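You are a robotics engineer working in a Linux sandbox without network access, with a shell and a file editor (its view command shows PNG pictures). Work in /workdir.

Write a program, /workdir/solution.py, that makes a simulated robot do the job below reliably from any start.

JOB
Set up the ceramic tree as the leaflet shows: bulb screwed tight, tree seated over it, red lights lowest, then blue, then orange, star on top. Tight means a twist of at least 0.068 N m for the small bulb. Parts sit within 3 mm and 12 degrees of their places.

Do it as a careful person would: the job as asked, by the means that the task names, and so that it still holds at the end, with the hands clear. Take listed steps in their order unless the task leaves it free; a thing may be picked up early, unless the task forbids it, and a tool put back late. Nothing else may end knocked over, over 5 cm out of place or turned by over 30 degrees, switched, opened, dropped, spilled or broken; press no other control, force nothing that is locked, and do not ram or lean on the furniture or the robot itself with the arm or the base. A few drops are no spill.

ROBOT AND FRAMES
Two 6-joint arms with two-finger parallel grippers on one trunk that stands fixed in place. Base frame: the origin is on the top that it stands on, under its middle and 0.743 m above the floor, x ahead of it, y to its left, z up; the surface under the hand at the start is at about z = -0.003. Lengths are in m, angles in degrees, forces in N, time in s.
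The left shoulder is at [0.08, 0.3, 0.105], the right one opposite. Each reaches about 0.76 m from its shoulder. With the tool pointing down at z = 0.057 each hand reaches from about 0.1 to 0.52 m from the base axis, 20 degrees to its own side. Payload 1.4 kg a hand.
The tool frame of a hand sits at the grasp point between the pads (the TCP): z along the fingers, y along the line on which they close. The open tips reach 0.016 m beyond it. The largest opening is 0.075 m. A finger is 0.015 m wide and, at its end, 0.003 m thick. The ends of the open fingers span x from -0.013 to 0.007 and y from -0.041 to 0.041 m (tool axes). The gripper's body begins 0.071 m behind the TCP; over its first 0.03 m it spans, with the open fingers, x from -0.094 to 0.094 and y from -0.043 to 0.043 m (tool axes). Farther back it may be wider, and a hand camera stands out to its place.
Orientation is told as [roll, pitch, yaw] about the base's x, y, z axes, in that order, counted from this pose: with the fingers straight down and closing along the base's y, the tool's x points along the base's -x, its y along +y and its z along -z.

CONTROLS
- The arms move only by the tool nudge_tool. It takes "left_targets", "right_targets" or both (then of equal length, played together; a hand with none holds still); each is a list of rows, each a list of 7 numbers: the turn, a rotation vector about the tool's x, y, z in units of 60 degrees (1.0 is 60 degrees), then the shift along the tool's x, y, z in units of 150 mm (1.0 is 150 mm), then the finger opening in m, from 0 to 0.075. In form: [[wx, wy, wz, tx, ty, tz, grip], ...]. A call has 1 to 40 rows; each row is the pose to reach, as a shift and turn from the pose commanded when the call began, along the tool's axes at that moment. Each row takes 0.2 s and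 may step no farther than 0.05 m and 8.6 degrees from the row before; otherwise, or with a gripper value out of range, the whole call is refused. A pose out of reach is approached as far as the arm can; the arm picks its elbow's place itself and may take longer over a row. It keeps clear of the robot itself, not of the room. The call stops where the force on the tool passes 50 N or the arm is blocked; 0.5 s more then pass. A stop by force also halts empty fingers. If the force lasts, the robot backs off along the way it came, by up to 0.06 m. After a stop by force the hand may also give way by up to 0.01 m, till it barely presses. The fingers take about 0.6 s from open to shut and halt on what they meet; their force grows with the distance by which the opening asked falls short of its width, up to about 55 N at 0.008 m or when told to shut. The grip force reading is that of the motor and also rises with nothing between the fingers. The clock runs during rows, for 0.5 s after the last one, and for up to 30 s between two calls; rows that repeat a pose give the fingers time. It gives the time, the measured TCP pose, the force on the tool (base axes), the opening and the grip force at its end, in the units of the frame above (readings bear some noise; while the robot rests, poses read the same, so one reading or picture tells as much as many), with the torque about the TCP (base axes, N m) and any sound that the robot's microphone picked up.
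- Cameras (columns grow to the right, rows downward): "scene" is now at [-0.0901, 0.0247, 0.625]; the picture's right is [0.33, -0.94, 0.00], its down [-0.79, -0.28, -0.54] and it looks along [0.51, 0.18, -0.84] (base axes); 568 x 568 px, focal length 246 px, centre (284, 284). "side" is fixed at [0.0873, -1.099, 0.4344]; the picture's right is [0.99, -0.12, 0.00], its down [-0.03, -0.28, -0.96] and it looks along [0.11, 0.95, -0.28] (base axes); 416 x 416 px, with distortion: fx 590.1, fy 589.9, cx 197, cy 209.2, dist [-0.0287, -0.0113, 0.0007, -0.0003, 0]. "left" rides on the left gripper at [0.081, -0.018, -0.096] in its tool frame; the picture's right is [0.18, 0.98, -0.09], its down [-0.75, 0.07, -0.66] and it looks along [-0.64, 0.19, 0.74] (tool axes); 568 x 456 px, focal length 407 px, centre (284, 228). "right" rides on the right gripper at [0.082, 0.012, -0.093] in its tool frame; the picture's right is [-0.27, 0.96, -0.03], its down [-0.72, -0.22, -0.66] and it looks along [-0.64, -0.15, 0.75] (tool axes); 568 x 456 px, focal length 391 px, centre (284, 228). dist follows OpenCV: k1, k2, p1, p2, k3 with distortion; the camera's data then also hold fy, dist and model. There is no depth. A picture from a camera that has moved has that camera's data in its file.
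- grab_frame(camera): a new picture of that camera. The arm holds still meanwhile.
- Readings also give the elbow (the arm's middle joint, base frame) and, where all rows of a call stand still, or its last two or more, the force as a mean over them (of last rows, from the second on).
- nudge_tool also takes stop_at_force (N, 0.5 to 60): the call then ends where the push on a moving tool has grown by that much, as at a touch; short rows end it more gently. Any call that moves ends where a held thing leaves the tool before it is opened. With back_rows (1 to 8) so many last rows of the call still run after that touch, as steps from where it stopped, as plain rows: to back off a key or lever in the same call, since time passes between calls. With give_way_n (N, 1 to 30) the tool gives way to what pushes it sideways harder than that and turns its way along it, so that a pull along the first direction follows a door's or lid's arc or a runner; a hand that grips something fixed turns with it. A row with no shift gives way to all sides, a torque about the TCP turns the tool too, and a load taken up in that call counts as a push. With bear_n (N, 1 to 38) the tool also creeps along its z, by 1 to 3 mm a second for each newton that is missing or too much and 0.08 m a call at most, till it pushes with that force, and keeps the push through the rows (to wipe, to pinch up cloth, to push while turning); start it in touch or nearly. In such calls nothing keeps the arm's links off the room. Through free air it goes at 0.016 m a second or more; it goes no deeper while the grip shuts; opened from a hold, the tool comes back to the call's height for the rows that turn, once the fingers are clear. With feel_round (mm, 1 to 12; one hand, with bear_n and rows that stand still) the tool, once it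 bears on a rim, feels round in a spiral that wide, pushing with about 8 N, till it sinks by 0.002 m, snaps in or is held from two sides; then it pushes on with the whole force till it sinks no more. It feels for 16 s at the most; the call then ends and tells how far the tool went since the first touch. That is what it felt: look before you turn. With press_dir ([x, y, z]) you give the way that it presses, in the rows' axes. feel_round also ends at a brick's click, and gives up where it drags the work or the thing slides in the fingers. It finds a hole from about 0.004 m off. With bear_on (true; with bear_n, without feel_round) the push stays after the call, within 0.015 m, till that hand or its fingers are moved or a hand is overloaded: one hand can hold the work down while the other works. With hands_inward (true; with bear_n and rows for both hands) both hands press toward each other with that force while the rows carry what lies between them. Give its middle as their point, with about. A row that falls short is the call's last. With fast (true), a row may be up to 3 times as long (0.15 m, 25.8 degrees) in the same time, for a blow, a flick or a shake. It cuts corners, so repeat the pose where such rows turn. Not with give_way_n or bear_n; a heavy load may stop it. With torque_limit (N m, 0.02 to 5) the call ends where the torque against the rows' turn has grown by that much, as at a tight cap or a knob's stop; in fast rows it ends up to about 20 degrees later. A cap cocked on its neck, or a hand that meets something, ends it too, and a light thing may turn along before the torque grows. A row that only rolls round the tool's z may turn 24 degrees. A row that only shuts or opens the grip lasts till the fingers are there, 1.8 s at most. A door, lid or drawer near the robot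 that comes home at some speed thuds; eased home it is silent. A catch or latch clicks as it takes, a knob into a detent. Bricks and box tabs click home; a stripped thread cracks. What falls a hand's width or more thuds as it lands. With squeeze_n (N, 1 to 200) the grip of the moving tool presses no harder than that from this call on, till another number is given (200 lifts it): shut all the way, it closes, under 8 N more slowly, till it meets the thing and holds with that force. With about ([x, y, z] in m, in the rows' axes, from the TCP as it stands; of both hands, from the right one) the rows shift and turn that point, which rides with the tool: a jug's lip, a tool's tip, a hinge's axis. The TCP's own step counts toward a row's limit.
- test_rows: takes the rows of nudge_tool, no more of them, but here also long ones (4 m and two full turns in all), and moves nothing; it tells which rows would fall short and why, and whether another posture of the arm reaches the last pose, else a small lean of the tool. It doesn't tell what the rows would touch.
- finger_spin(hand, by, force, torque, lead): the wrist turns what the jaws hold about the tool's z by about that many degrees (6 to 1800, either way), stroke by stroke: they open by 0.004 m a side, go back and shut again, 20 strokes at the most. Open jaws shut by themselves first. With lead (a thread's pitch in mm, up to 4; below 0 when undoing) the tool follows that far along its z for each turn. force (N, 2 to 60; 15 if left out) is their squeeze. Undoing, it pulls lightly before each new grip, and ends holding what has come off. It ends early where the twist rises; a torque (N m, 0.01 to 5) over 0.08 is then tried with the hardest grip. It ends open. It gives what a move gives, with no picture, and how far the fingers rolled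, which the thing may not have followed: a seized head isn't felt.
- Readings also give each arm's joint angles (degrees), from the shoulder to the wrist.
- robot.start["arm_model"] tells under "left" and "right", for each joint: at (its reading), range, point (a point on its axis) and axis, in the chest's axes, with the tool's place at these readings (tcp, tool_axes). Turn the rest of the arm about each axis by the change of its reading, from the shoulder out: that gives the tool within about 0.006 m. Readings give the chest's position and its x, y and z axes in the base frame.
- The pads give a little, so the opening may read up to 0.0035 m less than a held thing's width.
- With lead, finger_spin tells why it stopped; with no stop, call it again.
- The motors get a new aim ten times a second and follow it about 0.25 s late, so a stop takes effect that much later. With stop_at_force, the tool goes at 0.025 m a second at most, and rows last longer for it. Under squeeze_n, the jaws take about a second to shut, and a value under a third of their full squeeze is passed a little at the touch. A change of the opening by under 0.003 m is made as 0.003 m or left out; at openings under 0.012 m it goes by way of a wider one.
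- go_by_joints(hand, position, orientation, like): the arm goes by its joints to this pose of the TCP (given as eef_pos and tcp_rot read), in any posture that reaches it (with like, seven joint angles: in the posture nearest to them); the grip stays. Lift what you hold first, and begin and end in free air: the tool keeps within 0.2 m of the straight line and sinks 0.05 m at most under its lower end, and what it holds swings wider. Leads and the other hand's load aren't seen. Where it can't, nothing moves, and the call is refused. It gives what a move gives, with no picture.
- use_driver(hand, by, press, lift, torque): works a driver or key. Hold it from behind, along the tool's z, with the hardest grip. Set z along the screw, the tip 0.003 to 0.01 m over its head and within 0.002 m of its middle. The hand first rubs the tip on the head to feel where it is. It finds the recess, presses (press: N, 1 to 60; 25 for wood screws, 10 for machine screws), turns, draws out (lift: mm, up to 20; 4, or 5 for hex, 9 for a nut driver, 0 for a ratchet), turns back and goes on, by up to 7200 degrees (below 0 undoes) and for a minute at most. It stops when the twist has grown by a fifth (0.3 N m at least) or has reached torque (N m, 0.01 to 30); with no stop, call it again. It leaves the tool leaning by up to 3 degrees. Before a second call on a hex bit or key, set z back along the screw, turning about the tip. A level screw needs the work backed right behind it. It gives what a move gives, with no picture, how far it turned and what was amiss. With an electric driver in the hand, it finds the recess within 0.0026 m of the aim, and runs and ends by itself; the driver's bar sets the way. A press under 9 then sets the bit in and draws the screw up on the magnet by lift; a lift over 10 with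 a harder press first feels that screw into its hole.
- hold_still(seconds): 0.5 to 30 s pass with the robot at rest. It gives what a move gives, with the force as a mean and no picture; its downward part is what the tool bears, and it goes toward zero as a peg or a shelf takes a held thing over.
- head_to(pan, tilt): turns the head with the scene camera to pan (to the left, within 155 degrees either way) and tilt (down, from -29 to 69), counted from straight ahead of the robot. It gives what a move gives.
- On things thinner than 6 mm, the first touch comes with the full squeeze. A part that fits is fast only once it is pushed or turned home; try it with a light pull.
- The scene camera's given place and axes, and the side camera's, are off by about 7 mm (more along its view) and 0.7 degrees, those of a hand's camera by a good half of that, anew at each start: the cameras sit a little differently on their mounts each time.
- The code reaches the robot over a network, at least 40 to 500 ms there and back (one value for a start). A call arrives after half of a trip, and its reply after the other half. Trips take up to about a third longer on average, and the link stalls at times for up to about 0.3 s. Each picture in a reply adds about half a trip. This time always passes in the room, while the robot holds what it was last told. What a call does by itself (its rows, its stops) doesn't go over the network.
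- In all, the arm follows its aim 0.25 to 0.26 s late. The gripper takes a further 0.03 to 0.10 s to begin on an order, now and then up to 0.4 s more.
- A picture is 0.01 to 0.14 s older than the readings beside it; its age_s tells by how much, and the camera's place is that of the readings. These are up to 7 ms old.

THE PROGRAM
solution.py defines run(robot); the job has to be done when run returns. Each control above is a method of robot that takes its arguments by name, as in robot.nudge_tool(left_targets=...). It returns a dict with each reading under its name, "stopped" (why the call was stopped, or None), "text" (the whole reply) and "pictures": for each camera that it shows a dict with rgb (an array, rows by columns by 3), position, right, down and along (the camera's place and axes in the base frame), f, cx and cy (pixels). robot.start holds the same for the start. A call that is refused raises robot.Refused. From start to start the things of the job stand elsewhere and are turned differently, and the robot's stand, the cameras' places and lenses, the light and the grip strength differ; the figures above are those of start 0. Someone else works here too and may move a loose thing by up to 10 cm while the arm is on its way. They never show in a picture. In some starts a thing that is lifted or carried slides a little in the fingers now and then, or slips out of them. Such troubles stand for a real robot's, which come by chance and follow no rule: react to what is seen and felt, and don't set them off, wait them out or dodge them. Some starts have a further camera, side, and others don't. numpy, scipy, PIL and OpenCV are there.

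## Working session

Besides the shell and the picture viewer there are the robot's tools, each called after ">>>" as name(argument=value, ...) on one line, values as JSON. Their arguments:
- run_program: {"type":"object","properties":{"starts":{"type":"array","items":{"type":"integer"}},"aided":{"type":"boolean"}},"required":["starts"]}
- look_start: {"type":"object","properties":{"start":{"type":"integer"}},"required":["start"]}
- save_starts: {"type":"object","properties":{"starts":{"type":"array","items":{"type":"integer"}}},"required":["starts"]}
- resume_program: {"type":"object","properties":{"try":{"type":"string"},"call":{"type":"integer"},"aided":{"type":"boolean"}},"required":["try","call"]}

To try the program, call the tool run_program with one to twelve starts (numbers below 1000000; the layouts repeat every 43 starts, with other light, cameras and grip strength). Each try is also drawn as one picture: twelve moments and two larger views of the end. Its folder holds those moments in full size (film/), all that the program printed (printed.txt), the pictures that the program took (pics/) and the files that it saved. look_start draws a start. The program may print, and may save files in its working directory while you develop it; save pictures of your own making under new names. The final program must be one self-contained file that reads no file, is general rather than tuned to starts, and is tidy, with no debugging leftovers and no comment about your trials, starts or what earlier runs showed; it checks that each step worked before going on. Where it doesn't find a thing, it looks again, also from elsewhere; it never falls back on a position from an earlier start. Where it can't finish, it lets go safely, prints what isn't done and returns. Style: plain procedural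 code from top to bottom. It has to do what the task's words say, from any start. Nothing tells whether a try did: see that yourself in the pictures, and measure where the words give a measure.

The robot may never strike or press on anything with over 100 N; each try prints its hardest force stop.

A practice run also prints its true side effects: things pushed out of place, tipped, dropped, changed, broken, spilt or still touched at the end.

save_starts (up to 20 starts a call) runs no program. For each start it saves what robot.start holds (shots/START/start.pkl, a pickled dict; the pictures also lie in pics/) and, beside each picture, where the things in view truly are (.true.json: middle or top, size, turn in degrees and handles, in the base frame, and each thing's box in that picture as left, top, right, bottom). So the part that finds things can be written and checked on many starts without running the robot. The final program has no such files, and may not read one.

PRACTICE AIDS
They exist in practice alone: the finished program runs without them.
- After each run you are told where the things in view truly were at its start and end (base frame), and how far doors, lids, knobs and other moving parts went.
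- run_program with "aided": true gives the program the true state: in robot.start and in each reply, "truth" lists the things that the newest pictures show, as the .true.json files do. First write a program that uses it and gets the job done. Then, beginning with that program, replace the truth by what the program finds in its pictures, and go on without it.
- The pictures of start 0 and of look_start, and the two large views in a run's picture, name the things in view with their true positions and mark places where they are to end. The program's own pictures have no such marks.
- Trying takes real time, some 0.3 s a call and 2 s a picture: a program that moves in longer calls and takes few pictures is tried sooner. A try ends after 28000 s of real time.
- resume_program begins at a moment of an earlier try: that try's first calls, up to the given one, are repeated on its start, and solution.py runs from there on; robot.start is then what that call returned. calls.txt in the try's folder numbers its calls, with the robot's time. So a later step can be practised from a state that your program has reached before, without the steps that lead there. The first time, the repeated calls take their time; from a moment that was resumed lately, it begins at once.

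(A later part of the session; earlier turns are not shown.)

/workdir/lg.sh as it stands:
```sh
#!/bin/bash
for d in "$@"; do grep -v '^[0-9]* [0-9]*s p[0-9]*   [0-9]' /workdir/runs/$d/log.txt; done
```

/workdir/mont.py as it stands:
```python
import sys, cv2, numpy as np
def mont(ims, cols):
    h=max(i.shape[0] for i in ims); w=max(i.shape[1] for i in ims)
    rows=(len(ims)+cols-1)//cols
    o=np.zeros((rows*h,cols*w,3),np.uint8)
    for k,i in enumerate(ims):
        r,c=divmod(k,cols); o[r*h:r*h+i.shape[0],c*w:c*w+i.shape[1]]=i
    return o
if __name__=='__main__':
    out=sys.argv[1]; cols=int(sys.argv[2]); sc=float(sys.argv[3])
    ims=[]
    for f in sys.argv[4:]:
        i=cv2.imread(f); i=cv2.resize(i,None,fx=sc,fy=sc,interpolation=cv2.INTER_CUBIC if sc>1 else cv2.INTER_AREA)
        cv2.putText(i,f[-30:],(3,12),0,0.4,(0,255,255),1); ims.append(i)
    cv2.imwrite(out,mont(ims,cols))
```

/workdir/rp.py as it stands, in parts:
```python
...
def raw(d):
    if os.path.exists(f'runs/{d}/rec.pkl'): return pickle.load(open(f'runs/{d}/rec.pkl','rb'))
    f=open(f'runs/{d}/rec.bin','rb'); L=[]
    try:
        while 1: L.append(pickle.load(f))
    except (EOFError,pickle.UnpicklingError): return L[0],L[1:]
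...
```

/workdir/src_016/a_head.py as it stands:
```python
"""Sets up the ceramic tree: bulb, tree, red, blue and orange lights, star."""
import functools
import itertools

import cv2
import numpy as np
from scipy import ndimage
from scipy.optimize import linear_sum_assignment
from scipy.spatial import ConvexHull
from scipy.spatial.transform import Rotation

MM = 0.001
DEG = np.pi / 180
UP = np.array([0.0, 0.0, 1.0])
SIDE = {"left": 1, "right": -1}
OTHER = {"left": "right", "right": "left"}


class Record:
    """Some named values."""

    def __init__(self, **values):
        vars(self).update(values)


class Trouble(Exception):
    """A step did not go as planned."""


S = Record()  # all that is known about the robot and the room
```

```bash
cd /workdir && ./lg.sh 018_start28 | grep -v SNAP | cut -c1-190 | grep -v '!!'; ./lg.sh 018_start46 | grep -E 'found|move|stroke|settle' | cut -c1-150
```

```text
13 15s p5 find_big base 0.561 [255.5,220.6]
13 15s p5 find_big tree 0.649 [320.0,400.2]
13 15s p5 find_big board 0.88 [293.1,7.7]
15 26s p6 settle base left -17
18 36s p7 settle base left -18
22 48s p8 settle tree left 86
25 57s p9 settle tree left 86
28 66s p10 settle board right -87
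31 73s p11 settle board right -87
53 125s p19 found star 4 [True, True] [366.6,-11.5,0.7] tilt 1
53 125s p19 found red 5 [True, True] [216.1,72.4,0.7] tilt 0
53 125s p19 found red 6 [True, True] [262.4,75.9,0.7] tilt 1
53 125s p19 found red 9 [True, True] [415.5,-3.5,3.6] tilt 91
53 125s p19 found blue 10 [True, True] [269.5,-61.5,0.7] tilt 1
53 125s p19 found blue 11 [True, True] [312.6,-13.6,0.7] tilt 1
53 125s p19 found blue 12 [True, True] [266.9,-119.9,3.5] tilt 91
53 125s p19 found orange 14 [True, True] [221.9,-19.1,0.7] tilt 1
55 136s p20 found red 22 [True, True] [322.3,132.9,3.7] tilt 91
55 136s p20 found blue 23 [True, True] [153.2,78.3,3.1] tilt 90
55 136s p20 found orange 25 [True, True, None] [281.6,107.3,3.4] tilt 90
58 148s p21 found orange 37 [True, True, None] [294.7,-207.8,2.6] tilt 90
58 148s p21 found orange 38 [True, True, None, None] [365.0,141.5,3.1] tilt 91
109 349s p40 found bulb 249 [True, None, True, True] [199.0,-390.8,2.5] tilt 81
109 349s p40 move bulb 249 right None cost 7.56 lean 50
119 364s p44 take bulb 249 miss [-0.2,0.4,0.3,-0.2,0.1,0.3]
120 366s p44   width 22.7 24.2 force 9.2
129 378s p48 TROUBLE the bulb is not seen where it was
131 382s p48 move bulb 249 right None cost 7.54 lean 49
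138 394s p51   bring bulb 8 [2.9,0.2,0.1] slip [-2.4,-1.7,0.4,-2.9,-0.1,0.1] [0.1,-0.5,1.2] 
140 395s p52   bring bulb 1.5 [-0.8,-1.3,0.5] slip [-2.4,-1.6,0.6,-2.7,-0.1,0.3] [0.2,0.3,0.9] 
145 401s p54 put bulb [-1.0,-6.1,-3.0,-8.3,-2.0,-0.6]
145 401s p54 move bulb 249 right None cost 7.03 lean -70
158 421s p58 take bulb 249 miss [0.1,-0.4,-0.5,-0.3,-0.6,-0.0]
159 423s p58   width 22.4 24.2 force 13.8
169 435s p62   bring bulb 8 [0.8,1.7,-4.8] slip [0.5,-0.1,0.1,-0.4,0.3,1.0] [0.9,-1.1,0.3] 
172 438s p63   bring bulb 8 [0.6,1.6,-4.7] slip [0.5,-0.0,0.1,-0.4,0.3,1.2] [-0.5,0.0,0.4] 
172 438s p63 TROUBLE the bulb does not go into its place
174 442s p63 move bulb 249 right None cost 4.82 lean -69
181 450s p66   bring bulb 8 [1.0,1.6,-9.7] slip [0.5,-0.0,0.1,-0.4,0.3,1.2] [-0.6,0.4,0.1] 
184 453s p67   bring bulb 8 [0.6,1.0,-7.4] slip [0.5,-0.0,0.1,-0.4,0.3,1.2] [0.7,-0.7,0.3] 
184 453s p67 TROUBLE the bulb does not go into its place
186 457s p67 put aside bulb [344.0,-358.0,19.9] 0.212
197 483s p69 check_on bulb 249 2 2
197 483s p69 move bulb 249 right None cost 7.22 lean 90
208 496s p73 take bulb 249 miss [-0.6,-0.5,-0.5,0.5,-0.5,0.2]
209 498s p73   width 22.4 24.2 force 11.2
221 514s p77   bring bulb 8 [-0.3,0.1,0.9] slip [0.1,0.1,-0.0,0.3,0.4,-0.1] [-1.4,-0.8,-1.3] 
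223 516s p78   bring bulb 1.5 [0.3,0.4,-0.5] slip [0.1,0.1,-0.0,0.4,0.4,0.1] [0.2,0.5,0.7] 
228 521s p80 put bulb [-0.1,-6.6,-4.2,-10.7,0.3,-1.1]
228 521s p80 move bulb 249 left ('bulb', 0) cost 2.43 lean 50
242 543s p84 take bulb 249 miss [-0.8,-0.1,-0.2,0.8,0.9,-0.1]
243 545s p84   width 22.4 24.2 force 12.4
246 549s p85 no watch no place to look from
246 549s p85 TROUBLE no free way for the left arm
248 554s p85 move bulb 249 left ('bulb', 0) cost 0.000288 lean 49
248 554s p85 no watch no place to look from
248 554s p85 TROUBLE no free way for the left arm
250 559s p85 move bulb 249 left ('bulb', 0) cost 0.00028 lean 49
250 559s p85 no watch no place to look from
250 559s p85 TROUBLE no free way for the left arm
252 563s p85 put aside bulb [200.0,-142.0,28.6] 1.63
265 590s p88 check_on bulb 249 2 3
265 590s p88 move bulb 249 left ('bulb', 0) cost 3.86 lean -60
276 602s p92 take bulb 249 miss [0.4,-0.9,0.8,0.9,0.5,0.0]
277 604s p92   width 22.7 24.2 force 13.2
280 608s p93 no watch no place to look from
287 622s p96   bring bulb 10 [1.2,-0.6,0.8] slip [0.7,1.7,0.1,3.2,0.7,0.2] [1.1,1.7,0.2] 
291 626s p97   bring bulb 10 [0.2,-0.1,1.4] slip [0.7,1.8,0.1,3.3,0.7,0.2] [0.2,0.1,-0.4] 
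293 628s p98   bring bulb 4 [-1.0,-0.8,-0.3] slip [0.6,1.8,0.1,3.3,0.7,0.1] [0.2,-0.1,0.2] 
297 633s p99   bring bulb 0 [-0.8,1.3,-1.1] slip [0.8,0.9,-1.2,3.9,0.5,0.3] [-4.0,3.6,6.9] 
303 642s p101 put bulb [0.1,-0.1,1.2,0.8,0.1,0.3]
303 642s p101 TROUBLE no hand has room to turn the bulb
303 642s p101 TROUBLE no hand has room to turn the bulb
303 642s p101 TROUBLE no hand has room to turn the bulb
303 642s p101 TROUBLE no hand has room to turn the bulb
303 642s p101 TROUBLE no hand has room to turn the bulb
303 642s p101 TROUBLE no hand has room to turn the bulb
303 642s p101 TROUBLE no hand has room to turn the bulb
304 647s p101 size 1.090 table -3.8 real 718 cpu 150
15 24s p6 settle base left -36
17 29s p7 settle base left -36
20 36s p8 settle tree left 65
22 39s p9 settle tree left 66
26 47s p10 settle board right -121
29 54s p11 settle board right -121
50 94s p19 found star 3 [True, True] [224.4,-167.3,0.7] tilt 0
50 94s p19 found red 4 [True, True] [215.6,-238.9,-3.8] tilt 1
50 94s p19 found blue 6 [True, True] [248.3,-196.1,-3.7] tilt 1
50 94s p19 found blue 8 [True, True] [159.9,-176.7,0.3] tilt 1
50 94s p19 found blue 9 [True, True] [189.0,-50.1,0.6] tilt 1
50 94s p19 found blue 10 [True, True] [48.0,-152.4,-3.8] tilt 0
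50 94s p19 found orange 12 [True, True] [100.3,-183.7,-3.6] tilt 1
50 94s p19 found orange 13 [True, True] [89.3,-134.3,0.9] tilt 2
50 94s p19 found orange 14 [True, True] [167.1,-85.5,0.5] tilt 1
50 94s p19 found orange 15 [True, True] [215.9,-18.5,2.7] tilt 90
54 113s p20 found red 26 [True, True, None] [159.2,-221.7,-3.8] tilt 1
54 113s p20 found red 27 [True, True, True] [236.9,-37.6,3.2] tilt 92
54 113s p20 found bulb 42 [True, True, None] [266.9,-97.7,0.1] tilt 1
171 422s p57 move bulb 42 left ('bulb', 0) cost 0.0184 lean 0
231 500s p73 stroke 150 squeeze 6 twist 0 idle 0.035 height 36
243 522s p75 stroke 300 squeeze 6 twist -0.02 idle 0.035 height 35.1
254 542s p77 stroke 450 squeeze 6 twist -0.015 idle 0.035 height 34
264 562s p79 stroke 600 squeeze 6 twist 0.02 idle 0.035 height 33
277 584s p81 stroke 750 squeeze 6 twist -0.02 idle 0.035 height 31.8
288 604s p83 stroke 900 squeeze 6 twist 0.02 idle 0.035 height 30.9
305 631s p85 stroke 1050 squeeze 9 twist 0.005 idle 0.035 height 29.8
321 654s p87 stroke 1118 squeeze 9 twist 0.0667 idle 0.035 height 29.5
337 674s p89 stroke 1140 squeeze 12.6 twist 0.115 idle 0.035 height 29.8
352 691s p91 stroke 1162 squeeze 17.6 twist 0.13 idle 0.035 height 30
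356 699s p92 settle base left -35
359 705s p93 settle base left -35
359 705s p93 move tree 1 left ('tree', 0) cost 0.27 lean -30
413 763s p117 move red 4 right ('red', 1) cost 0.603 lean 10
446 814s p129 move red 26 left ('red', 0) cost 1.74 lean -40
484 873s p141 move red 27 right None cost 8.92 lean -120
515 921s p152 move red 27 right None cost 5.15 lean 100
548 970s p163 move red 27 right ('red', 2) cost 1.22 lean -60
```

```bash
cd /workdir && ./lg.sh 018_start0 | grep -v SNAP | cut -c1-170 | awk '$1>85 && $1<570' | grep -v -E 'bring (blue|red|orange|bulb)|width'
```

```text
89 207s p31 found blue 36 [True, None, True, None, None, None] [183.9,27.1,1.9] tilt 91
89 207s p31 move bulb 33 left ('bulb', 0) cost 0.0311 lean 0
105 234s p35 take bulb 33 miss [-0.4,0.5,-0.1,-0.4,0.3,0.3]
111 245s p37 TROUBLE the base is not seen where it was
113 249s p37 put aside bulb [146.0,-34.0,36.2] 1.84
118 260s p37 lost base 0
121 266s p38 find_big base 0.863 [265.7,104.6]
123 271s p39 settle base left 21
125 276s p40 settle base left 21
129 285s p42 check_on bulb 33 2 2
129 285s p42 move bulb 33 left ('bulb', 0) cost 0.0268 lean 0
140 297s p46 take bulb 33 miss [0.4,-0.9,0.8,-0.3,-0.5,0.5]
177 338s p64 put bulb [0.1,0.0,-1.2,0.2,-0.3,-0.4]
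201 379s p68 stroke 150 squeeze 6 twist 0.0217 idle 0.0333 height 34.4
213 400s p70 stroke 300 squeeze 6 twist 0.0117 idle 0.0333 height 33.3
224 421s p72 stroke 450 squeeze 6 twist -0.0333 idle 0.0333 height 32.3
234 441s p74 stroke 600 squeeze 6 twist -0.00833 idle 0.0333 height 31.2
245 462s p76 stroke 750 squeeze 6 twist 0.0117 idle 0.0333 height 30.1
263 489s p78 stroke 847 squeeze 6 twist 0.055 idle 0.0333 height 29.5
278 509s p80 stroke 870 squeeze 11.2 twist 0.0183 idle 0.0333 height 29.5
287 522s p82 stroke 945 squeeze 9 twist 0.0267 idle 0.0333 height 29.5
301 542s p84 stroke 1005 squeeze 9 twist 0.0683 idle 0.0333 height 29.6
316 562s p86 stroke 1027 squeeze 12.6 twist 0.0517 idle 0.0333 height 29.6
331 580s p88 stroke 1050 squeeze 17.6 twist 0.0767 idle 0.0333 height 29.8
346 598s p90 stroke 1072 squeeze 24.7 twist 0.108 idle 0.0333 height 29.9
361 616s p92 stroke 1095 squeeze 30 twist 0.0967 idle 0.0333 height 29.9
377 635s p94 stroke 1117 squeeze 30 twist 0.0783 idle 0.0333 height 30
392 652s p96 stroke 1140 squeeze 30 twist 0.137 idle 0.0333 height 30
396 660s p97 settle base left 29
398 665s p98 settle base left 29
398 665s p98 move blue 24 left None cost 0.776 lean 80
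412 686s p102 take blue 24 miss [-0.4,0.9,-1.1,-0.3,-0.3,0.0]
430 709s p109 put blue [0.2,1.2,0.3,2.2,-0.0,0.0]
430 709s p109 move tree 1 right ('tree', 0) cost 1.24 lean -60
442 729s p113 take tree 1 miss [0.1,0.1,-0.4,0.9,-0.6,0.4]
460 758s p121   bring tree 60 [-0.6,-0.2,-0.4] slip [0.2,0.5,-0.2,0.0,-0.3,0.4] [1.1,3.3,-0.9] 3.7
463 760s p123   bring tree 35 [-0.4,0.1,0.4] slip [0.2,0.4,-0.2,0.0,-0.3,0.4] [1.2,3.4,-1.3] 3.7
468 766s p125   bring tree 13 [1.3,-0.6,0.4] slip [-1.1,0.0,-0.1,-0.2,0.3,0.6] [1.1,1.9,-1.1] 3.7
471 768s p127   bring tree 5 [1.8,1.5,0.5] slip [-2.7,-0.6,0.2,-0.4,1.1,0.8] [1.0,2.5,-2.1] 3.7
476 772s p129   bring tree 5 [1.9,1.8,0.4] slip [-3.2,-0.7,0.3,-0.5,1.4,0.8] [-1.2,1.3,-2.9] 3.7
481 776s p131   bring tree 5 [1.4,2.7,1.9] slip [-3.6,-0.8,0.4,-0.5,1.6,0.7] [0.1,0.6,-2.9] 3.7
481 776s p131 TROUBLE the tree does not go into its place
484 784s p131 put aside tree [200.7,284.1,183.9] 1.36
492 807s p131 lost tree 1
495 814s p132 find_big tree 0.756 [206.6,300.3]
497 820s p133 settle base left 29
500 827s p134 settle base left 30
505 842s p135 settle tree right 79
510 855s p136 settle tree left 80
510 855s p136 move tree 1 right ('tree', 0) cost 1.42 lean -80
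527 882s p140 take tree 1 miss [0.5,0.6,-0.3,1.1,-0.1,0.2]
533 894s p141 no watch no place to look from
539 902s p144   bring tree 60 [-0.7,-1.5,-2.3] slip [0.7,0.5,-0.1,-0.1,0.2,-0.5] [1.0,1.7,-1.6] 3.81
542 904s p145   bring tree 35 [-0.4,-0.4,-0.0] slip [0.9,0.5,-0.1,-0.1,0.1,-0.5] [-0.4,1.3,-3.4] 3.81
544 906s p146   bring tree 13 [0.2,0.9,0.6] slip [0.8,0.6,-0.1,-0.1,0.2,-0.5] [1.1,1.8,-3.4] 3.81
546 908s p147   bring tree 5 [0.1,-0.1,0.4] slip [0.5,0.7,-0.1,-0.1,0.3,-0.6] [-0.3,2.3,-1.3] 3.81
548 909s p148   bring tree 0 [0.3,-0.3,-0.7] slip [0.6,0.7,-0.0,-0.1,0.3,-0.7] [0.4,1.3,-2.5] 3.81
555 918s p150 put tree [0.9,-1.2,-1.0,0.1,-0.2,-0.2]
555 918s p150 move red 6 left ('red', 1) cost 0.615 lean 10
569 946s p154 take red 6 miss [0.0,0.1,1.0,-0.3,0.2,0.2]
```

```bash
cd /workdir && python - <<'EOF'
from rp import *
st,L=raw('018_start46'); seen={}; k=0
for n,kw,o in L:
    if n=='grab_frame':
        k+=1
        if k<58:
            for t in o['truth']: seen.setdefault((t['name'],tuple(np.round(t['centre'],2)),t['tilt']),[]).append(k)
for key,v in seen.items(): print(key[0],[float(x) for x in key[1]],key[2],len(v),v[:12])
EOF
python mont.py view/a.png 3 0.75 runs/018_start46/v{005,018,019,020,021,022}.jpg
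```

```text
tree base [0.3, 0.11, 0.02] 0 57 [1, 2, 3, 4, 5, 6, 7, 8, 9, 10, 11, 12]
ceramic tree [0.43, 0.33, 0.09] 0 57 [1, 2, 3, 4, 5, 6, 7, 8, 9, 10, 11, 12]
peg light [0.16, -0.22, 0.02] 0 57 [1, 2, 3, 4, 5, 6, 7, 8, 9, 10, 11, 12]
peg light [0.22, -0.24, 0.02] 0 57 [1, 2, 3, 4, 5, 6, 7, 8, 9, 10, 11, 12]
peg light [0.25, -0.02, 0.0] 90 57 [1, 2, 3, 4, 5, 6, 7, 8, 9, 10, 11, 12]
peg light [0.23, 0.0, 0.0] 90 57 [1, 2, 3, 4, 5, 6, 7, 8, 9, 10, 11, 12]
peg light [0.05, -0.15, 0.02] 0 57 [1, 2, 3, 4, 5, 6, 7, 8, 9, 10, 11, 12]
peg light [0.19, -0.05, 0.02] 0 57 [1, 2, 3, 4, 5, 6, 7, 8, 9, 10, 11, 12]
peg light [0.16, -0.18, 0.02] 0 57 [1, 2, 3, 4, 5, 6, 7, 8, 9, 10, 11, 12]
peg light [0.25, -0.19, 0.02] 0 57 [1, 2, 3, 4, 5, 6, 7, 8, 9, 10, 11, 12]
peg light [0.1, -0.13, 0.02] 0 57 [1, 2, 3, 4, 5, 6, 7, 8, 9, 10, 11, 12]
peg light [0.17, -0.08, 0.02] 0 57 [1, 2, 3, 4, 5, 6, 7, 8, 9, 10, 11, 12]
peg light [0.11, -0.18, 0.02] 0 57 [1, 2, 3, 4, 5, 6, 7, 8, 9, 10, 11, 12]
star [0.23, -0.16, 0.03] 0 57 [1, 2, 3, 4, 5, 6, 7, 8, 9, 10, 11, 12]
small bulb [0.27, -0.1, 0.03] 0 57 [1, 2, 3, 4, 5, 6, 7, 8, 9, 10, 11, 12]
peg board [0.18, -0.11, 0.01] 0 10 [1, 2, 6, 10, 26, 29, 36, 37, 39, 46]
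conditioner bottle [0.61, 0.28, 0.1] 0 14 [3, 4, 5, 8, 9, 31, 32, 33, 43, 44, 48, 49]
peg light [0.14, 0.02, 0.02] 0 30 [7, 11, 12, 13, 14, 15, 16, 17, 18, 19, 20, 21]
tree leaflet [0.54, -0.08, 0.13] 0 1 [41]
```

View /workdir/view/a.png

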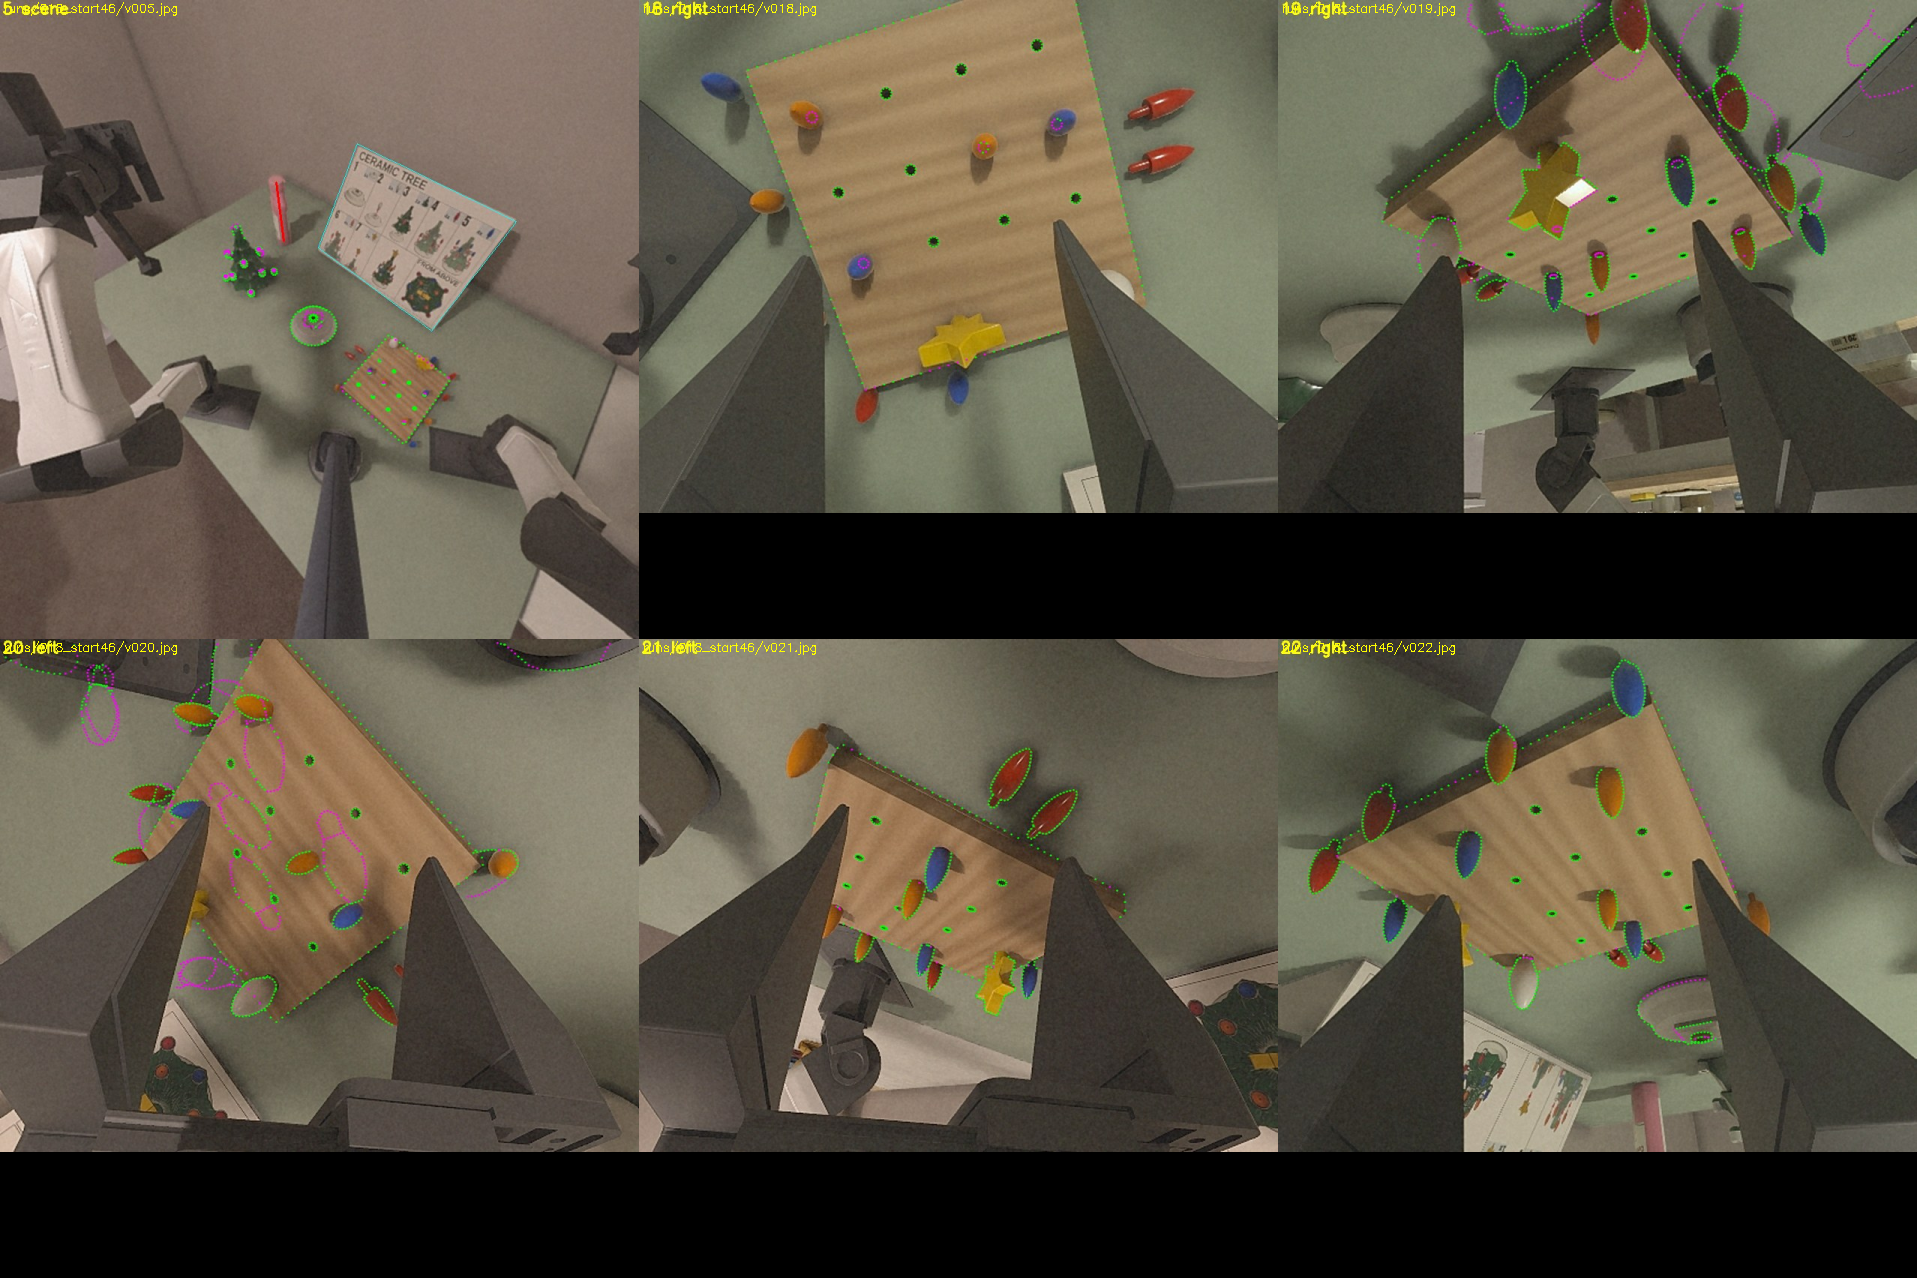

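```bash
cd /workdir && wc -l src/*.py && cat src/a_head.py src/b_kin.py src/c_shapes.py
```

```text
    33 src/a_head.py
   136 src/b_kin.py
    92 src/c_shapes.py
   183 src/d_plan.py
   193 src/e_edges.py
   371 src/f_world.py
   128 src/g_move.py
   156 src/h_room.py
   200 src/i_look.py
   207 src/j_find.py
   199 src/k_grasp.py
   326 src/l_skills.py
   203 src/z_run.py
  2427 total
"""Sets up the ceramic tree: bulb, tree, red, blue and orange lights, star."""
import contextlib
import functools
import itertools

import cv2
import numpy as np
from scipy import ndimage
from scipy.optimize import linear_sum_assignment
from scipy.spatial import ConvexHull
from scipy.spatial.transform import Rotation

MM = 0.001
DEG = np.pi / 180
UP = np.array([0.0, 0.0, 1.0])
SIDE = {"left": 1, "right": -1}
OTHER = {"left": "right", "right": "left"}


class Record:
    """Some named values."""

    def __init__(self, **values):
        vars(self).update(values)


class Trouble(Exception):
    """A step did not go as planned."""


S = Record()  # all that is known about the robot and the room


# ---------------------------------------------------------------- geometry

def unit(v):
    return np.asarray(v) / (np.linalg.norm(v, axis=-1, keepdims=True) + 1e-12)


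def wrap(angle, period=2 * np.pi):
    return (angle + period / 2) % period - period / 2


def turn(axis, angle):
    """4x4 turn(s) about the x, y or z axis (0, 1, 2)."""
    angle = np.asarray(angle, float)
    T = np.zeros(angle.shape + (4, 4))
    i, j = (axis + 1) % 3, (axis + 2) % 3
    T[..., axis, axis] = T[..., 3, 3] = 1
    T[..., i, i] = T[..., j, j] = np.cos(angle)
    T[..., j, i] = np.sin(angle)
    T[..., i, j] = -T[..., j, i]
    return T


def shift(x, y, z):
    """4x4 shift(s)."""
    v = np.stack(np.broadcast_arrays(x, y, z), -1)
    T = np.zeros(v.shape[:-1] + (4, 4)) + np.eye(4)
    T[..., :3, 3] = v
    return T


def small_move(v):
    """4x4 move(s) from a shift and a rotation vector."""
    v = np.asarray(v, float)
    T = shift(v[..., 0], v[..., 1], v[..., 2])
    T[..., :3, :3] = Rotation.from_rotvec(v[..., 3:6]).as_matrix()
    return T


def move_size(T):
    """The shift and rotation vector of 4x4 move(s)."""
    return np.concatenate([T[..., :3, 3], Rotation.from_matrix(T[..., :3, :3]).as_rotvec()], -1)


inv = np.linalg.inv


def carry(T, points):
    """Points (n, 3) carried by move(s) T."""
    return np.asarray(points, float) @ np.swapaxes(T[..., :3, :3], -1, -2) + T[..., None, :3, 3]


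def scaled(T, factor):
    """The move(s) T with the shift made longer by a factor."""
    return shift(*np.moveaxis(T[..., :3, 3] * (np.asarray(factor)[..., None] - 1), -1, 0)) @ T


def point_of(T, point):
    return carry(T, [point])[..., 0, :]


def heading(v):
    return np.arctan2(v[..., 1], v[..., 0])


def length(v):
    return np.linalg.norm(v, axis=-1)


def angle_between(a, b):
    return np.arccos(np.clip((unit(a) * unit(b)).sum(-1), -1, 1))


def doubt_of(mm, degrees, frame=np.eye(4)):
    """The covariance of a small move that has these spreads in the given frame."""
    A = move_size(frame @ small_move(np.eye(6) * 1e-6) @ inv(frame)).T / 1e-6
    return A @ np.diag(np.r_[np.ones(3) * mm * MM, np.ones(3) * degrees * DEG] ** 2) @ A.T


# ---------------------------------------------------------------- the arms
# Joint angles are kept in radians, with the same signs for both arms.

TOOL = shift(0.044, 0, 0.1663)  # from the wrist's centre to the TCP
LOWEST = np.array([-145, -88, 2, -88, -84, -118]) * DEG
HIGHEST = np.array([145, 118, 175, 88, 84, 118]) * DEG


def shoulder(hand):
    return np.array([0.06, 0.3 * SIDE[hand], 0.105])


def plain_links(foot, q):
    """The frames of the six links and of the TCP, for a faultless arm whose shoulder has the frame foot."""
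    frames = [foot @ turn(2, q[..., 0])]
    steps = [((0.02, 0, 0), 1), ((0, 0, 0.264), 1), ((-0.06, 0, 0.245), 1), ((0, 0, 0.074), 0), ((0, 0, 0), 2)]
    for j, (offset, axis) in enumerate(steps):
        frames.append(frames[-1] @ shift(*offset) @ turn(axis, q[..., j + 1]))
    return frames + [frames[-1] @ TOOL]


def plain_joints(foot, T):
    """The joint angles that put a faultless arm's TCP at pose(s) T; NaN where it is out of reach."""
    T = inv(foot) @ T
    wrist = (T @ inv(TOOL))[..., :3, 3]
    yaw = heading(wrist)
    M = turn(2, -yaw) @ T
    lean = -np.arcsin(np.clip(M[..., 1, 2], -1, 1))
    roll = np.arctan2(M[..., 1, 0], M[..., 1, 1])
    pitch = np.arctan2(M[..., 0, 2], M[..., 2, 2]) % (2 * np.pi)
    x = np.hypot(wrist[..., 0], wrist[..., 1]) - 0.02 - 0.074 * np.sin(pitch)
    z = wrist[..., 2] - 0.074 * np.cos(pitch)
    upper, fore = 0.264, np.hypot(0.06, 0.245)
    c = (x * x + z * z - upper ** 2 - fore ** 2) / (2 * upper * fore)
    bend = np.arccos(np.where(np.abs(c) <= 1, c, np.nan))
    lift = np.arctan2(x, z) - np.arctan2(fore * np.sin(bend), upper + fore * np.cos(bend))
    elbow = bend + np.arctan2(0.06, 0.245)
    return np.stack([yaw, lift, elbow, pitch - lift - elbow, lean, roll], -1)


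def levers(q):
    """How far the TCP sinks for a radian of each joint."""
    fore, pitch = q[..., 1] + q[..., 2], q[..., 1] + q[..., 2] + q[..., 3]
    x, y, z = np.moveaxis((turn(0, q[..., 4]) @ turn(2, q[..., 5]) @ TOOL)[..., :3, 3], -1, 0)
    wrist = x * np.cos(pitch) + (0.074 + z) * np.sin(pitch)
    elbow = wrist + 0.245 * np.sin(fore) - 0.06 * np.cos(fore)
    roll = -TOOL[0, 3] * np.sin(q[..., 5]) * np.sin(pitch) - x * np.sin(q[..., 4]) * np.cos(pitch)
    return np.stack([0 * x, elbow + 0.264 * np.sin(q[..., 1]), elbow, wrist, -y * np.cos(pitch), roll], -1)


def joint_loads(q, weight=0.0):
    """The torque on each joint, in N m, from the arm's own weight and from one that it holds."""
    fore, pitch = q[..., 1] + q[..., 2], q[..., 1] + q[..., 2] + q[..., 3]
    wrist = (1.0 + 0.67 * np.cos(q[..., 4])) * np.sin(pitch) - 0.23 * np.cos(pitch)
    elbow = wrist + 4.7 * np.sin(fore) - 1.4 * np.cos(fore)
    lift, lean = elbow + 8.25 * np.sin(q[..., 1]), 0.67 * np.sin(q[..., 4]) * np.cos(pitch)
    return np.stack([0 * lift, lift, elbow, wrist, lean, 0 * lift], -1) + (weight * levers(q) if weight else 0)


# ---------------------------------------------------------------- shapes
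# Each thing is a set of convex parts, in mm from its foot. The set's true size is measured as one factor.

def lathe(profile, at=(0, 0, 0), count=32):
    a = np.arange(count) * 2 * np.pi / count
    return np.concatenate([np.c_[r * np.cos(a), r * np.sin(a), np.full(count, z)] for r, z in profile]) + at


def oblong(half_x, half_y, z, count=1):
    t, one = np.linspace(-1, 1, count, endpoint=False), np.ones(count)
    return np.c_[half_x * np.r_[t, one, -t, -one], half_y * np.r_[-one, t, one, -t], np.full(4 * count, z)]


def part(corners, colour, weight=1.0, reverse=0.0, solid=True):
    """weight: how much its edges count; reverse: how much they count with any other kind of contrast."""
    corners = np.asarray(corners, float) * MM
    middle = (corners.min(0) + corners.max(0)) / 2
    planes = np.unique(ConvexHull(corners).equations.round(7), axis=0) if solid else None
    return Record(corners=corners, colour=colour, weight=weight, reverse=reverse, planes=planes,
                           middle=middle, radius=length(corners - middle).max())


def round_about(radius, z, first):
    return [(radius * np.cos(a), radius * np.sin(a), z) for a in (first + 90 * np.arange(4)) * DEG]


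LIGHTS = ("red", "blue", "orange")
ORDER = ("bulb", "tree") + LIGHTS + ("star",)
CUPS = {"red": round_about(71.3, 19.7, 45), "blue": round_about(57.4, 64.7, 0), "orange": round_about(42.3, 109.9, 45)}
BRANCHES = [(0, 50, 66, 33), (45, 94, 53, 22), (90, 136, 38, 14), (134, 163, 24, 10)]  # two heights, two radii
BOARD = np.array([87.9, 94.9, 15.2])  # half its width and depth, and its height
HOLES = [((i - 1.5) * 41.9, (j - 1.5) * 41.9, BOARD[2]) for i in range(4) for j in range(3)]
STAR_HOLE, BULB_HOLE = (21, 73, BOARD[2]), (-63, 73, BOARD[2])
STEM = [(1.1, 0), (1.95, 0.9), (2.35, 2.2), (2.35, 11.3)]
HEAD = [(5.7, 11.3), (6.2, 17), (6.2, 22), (5.7, 27), (4.5, 32), (2.85, 36), (1.2, 38.8)]
THREAD = [(1.6, 0), (5.95, 4.2), (5.95, 14.6)]
GLASS = [(6, 14.6), (10.9, 28), (11.1, 33), (10.1, 39), (8.45, 45), (5.95, 50), (3.85, 53.3)]
MIDDLE = {"tree": 90, "base": 20, "board": 8, "star": 38.5, "bulb": 32, **dict.fromkeys(LIGHTS, 22)}
GIRTH = {"tree": 10.4, "star": 5.8, "bulb": 11.1, **dict.fromkeys(LIGHTS, 6.2)}  # half its width where it is held


def tree_shape():
    parts = []
    for cup in sum(CUPS.values(), []):
        parts += [part(lathe([(7.8, -12.2), (7.8, 0)], cup), "white", reverse=0.4),
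                  part(lathe([(3.75, 0)], cup), "dark", 0.6, solid=False)]
    parts += [part(lathe([(10.4, 163.3), (10.4, 187)]), "green", 0.7, reverse=0.3),
              part(lathe([(3.85, 187)]), "dark", 0.4, solid=False)]
    return parts + [part(lathe([(r0 - 3, z0 + 1), (r1 - 1.5, z1)], count=12), "green", 0)
                    for z0, z1, r0, r1 in BRANCHES]


def base_shape():
    return [part(lathe([(61.2, 5.9), (61.2, 7.5), (57.6, 13)], count=64), "white", 0.6, reverse=0.2),
            part(lathe([(51.5, 16), (46, 29.5)], count=64), "white", reverse=0.2),
            part(np.r_[oblong(22, 22, 34.7), oblong(19, 19, 38.9)], "crease", 0.5, reverse=0.15),
            part(lathe([(10.4, 38.9), (10.4, 43)]), "brass"), part(lathe([(7.6, 43)]), "dark", 0.3, solid=False)]


def board_shape():
    slab = part(np.r_[oblong(*BOARD[:2], 0, 7), oblong(*BOARD, 7)], "wood")
    return [slab] + [part(lathe([(2.8, 0)], hole, 16), "dark", solid=False) for hole in HOLES]


def star_shape():
    parts = [part(lathe(STEM), "yellow"), part(lathe([(5.5, 11.3), (5.5, 30)]), "yellow")]
    for point in np.arange(5) * 72:
        corners = [(23.2, point), (10.2, point + 36), (10.2, point - 36), (9.2, point + 180)]
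        parts.append(part([(r * np.sin(a * DEG), y, 38.5 + r * np.cos(a * DEG))
                           for r, a in corners for y in (-5.8, 5.8)], "yellow"))
    return parts


def hand_shape(opening):
    """The fingers and the gripper's body in the tool's frame."""
    tip = [(7, 0, 16), (-4.7, 0, 16), (7, 2.9, 16.6), (-4.7, 2.5, 16.6)]
    knee = [(7.2, 0.75, -10.5), (-28.3, 0.75, -10.5), (7, 7.7, -10.5), (-28.3, 6.4, -10.5)]
    root = [(7.3, 3.55, -52), (7.1, 25, -52), (-56.8, 3.15, -40), (-56.8, 18, -40)]
    rail = [(x, y, z) for x, z in [(9, -66), (-94, -66), (-94, -50)] for y in (3, 25)]
    parts = [part(np.r_[oblong(50, 43, -62), oblong(50, 43, -85)] + (-43, 0, 0), "dark", 0)]
    for side in (1, -1):
        for corners, weight in [(tip + knee, 1), (knee + root, 0.3), (root + rail, 0)]:
            parts.append(part((np.array(corners) + (0, opening / 2 / MM, 0)) * (1, side, 1), "dark", weight))
    return parts


SHAPES = {"tree": tree_shape(), "base": base_shape(), "board": board_shape(), "star": star_shape(),
          "bulb": [part(lathe(THREAD), "brass", 0.7, reverse=0.7), part(lathe(GLASS), "white", reverse=1)],
          **{colour: [part(lathe(profile), colour, reverse=0.6) for profile in (STEM, HEAD)] for colour in LIGHTS}}
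```

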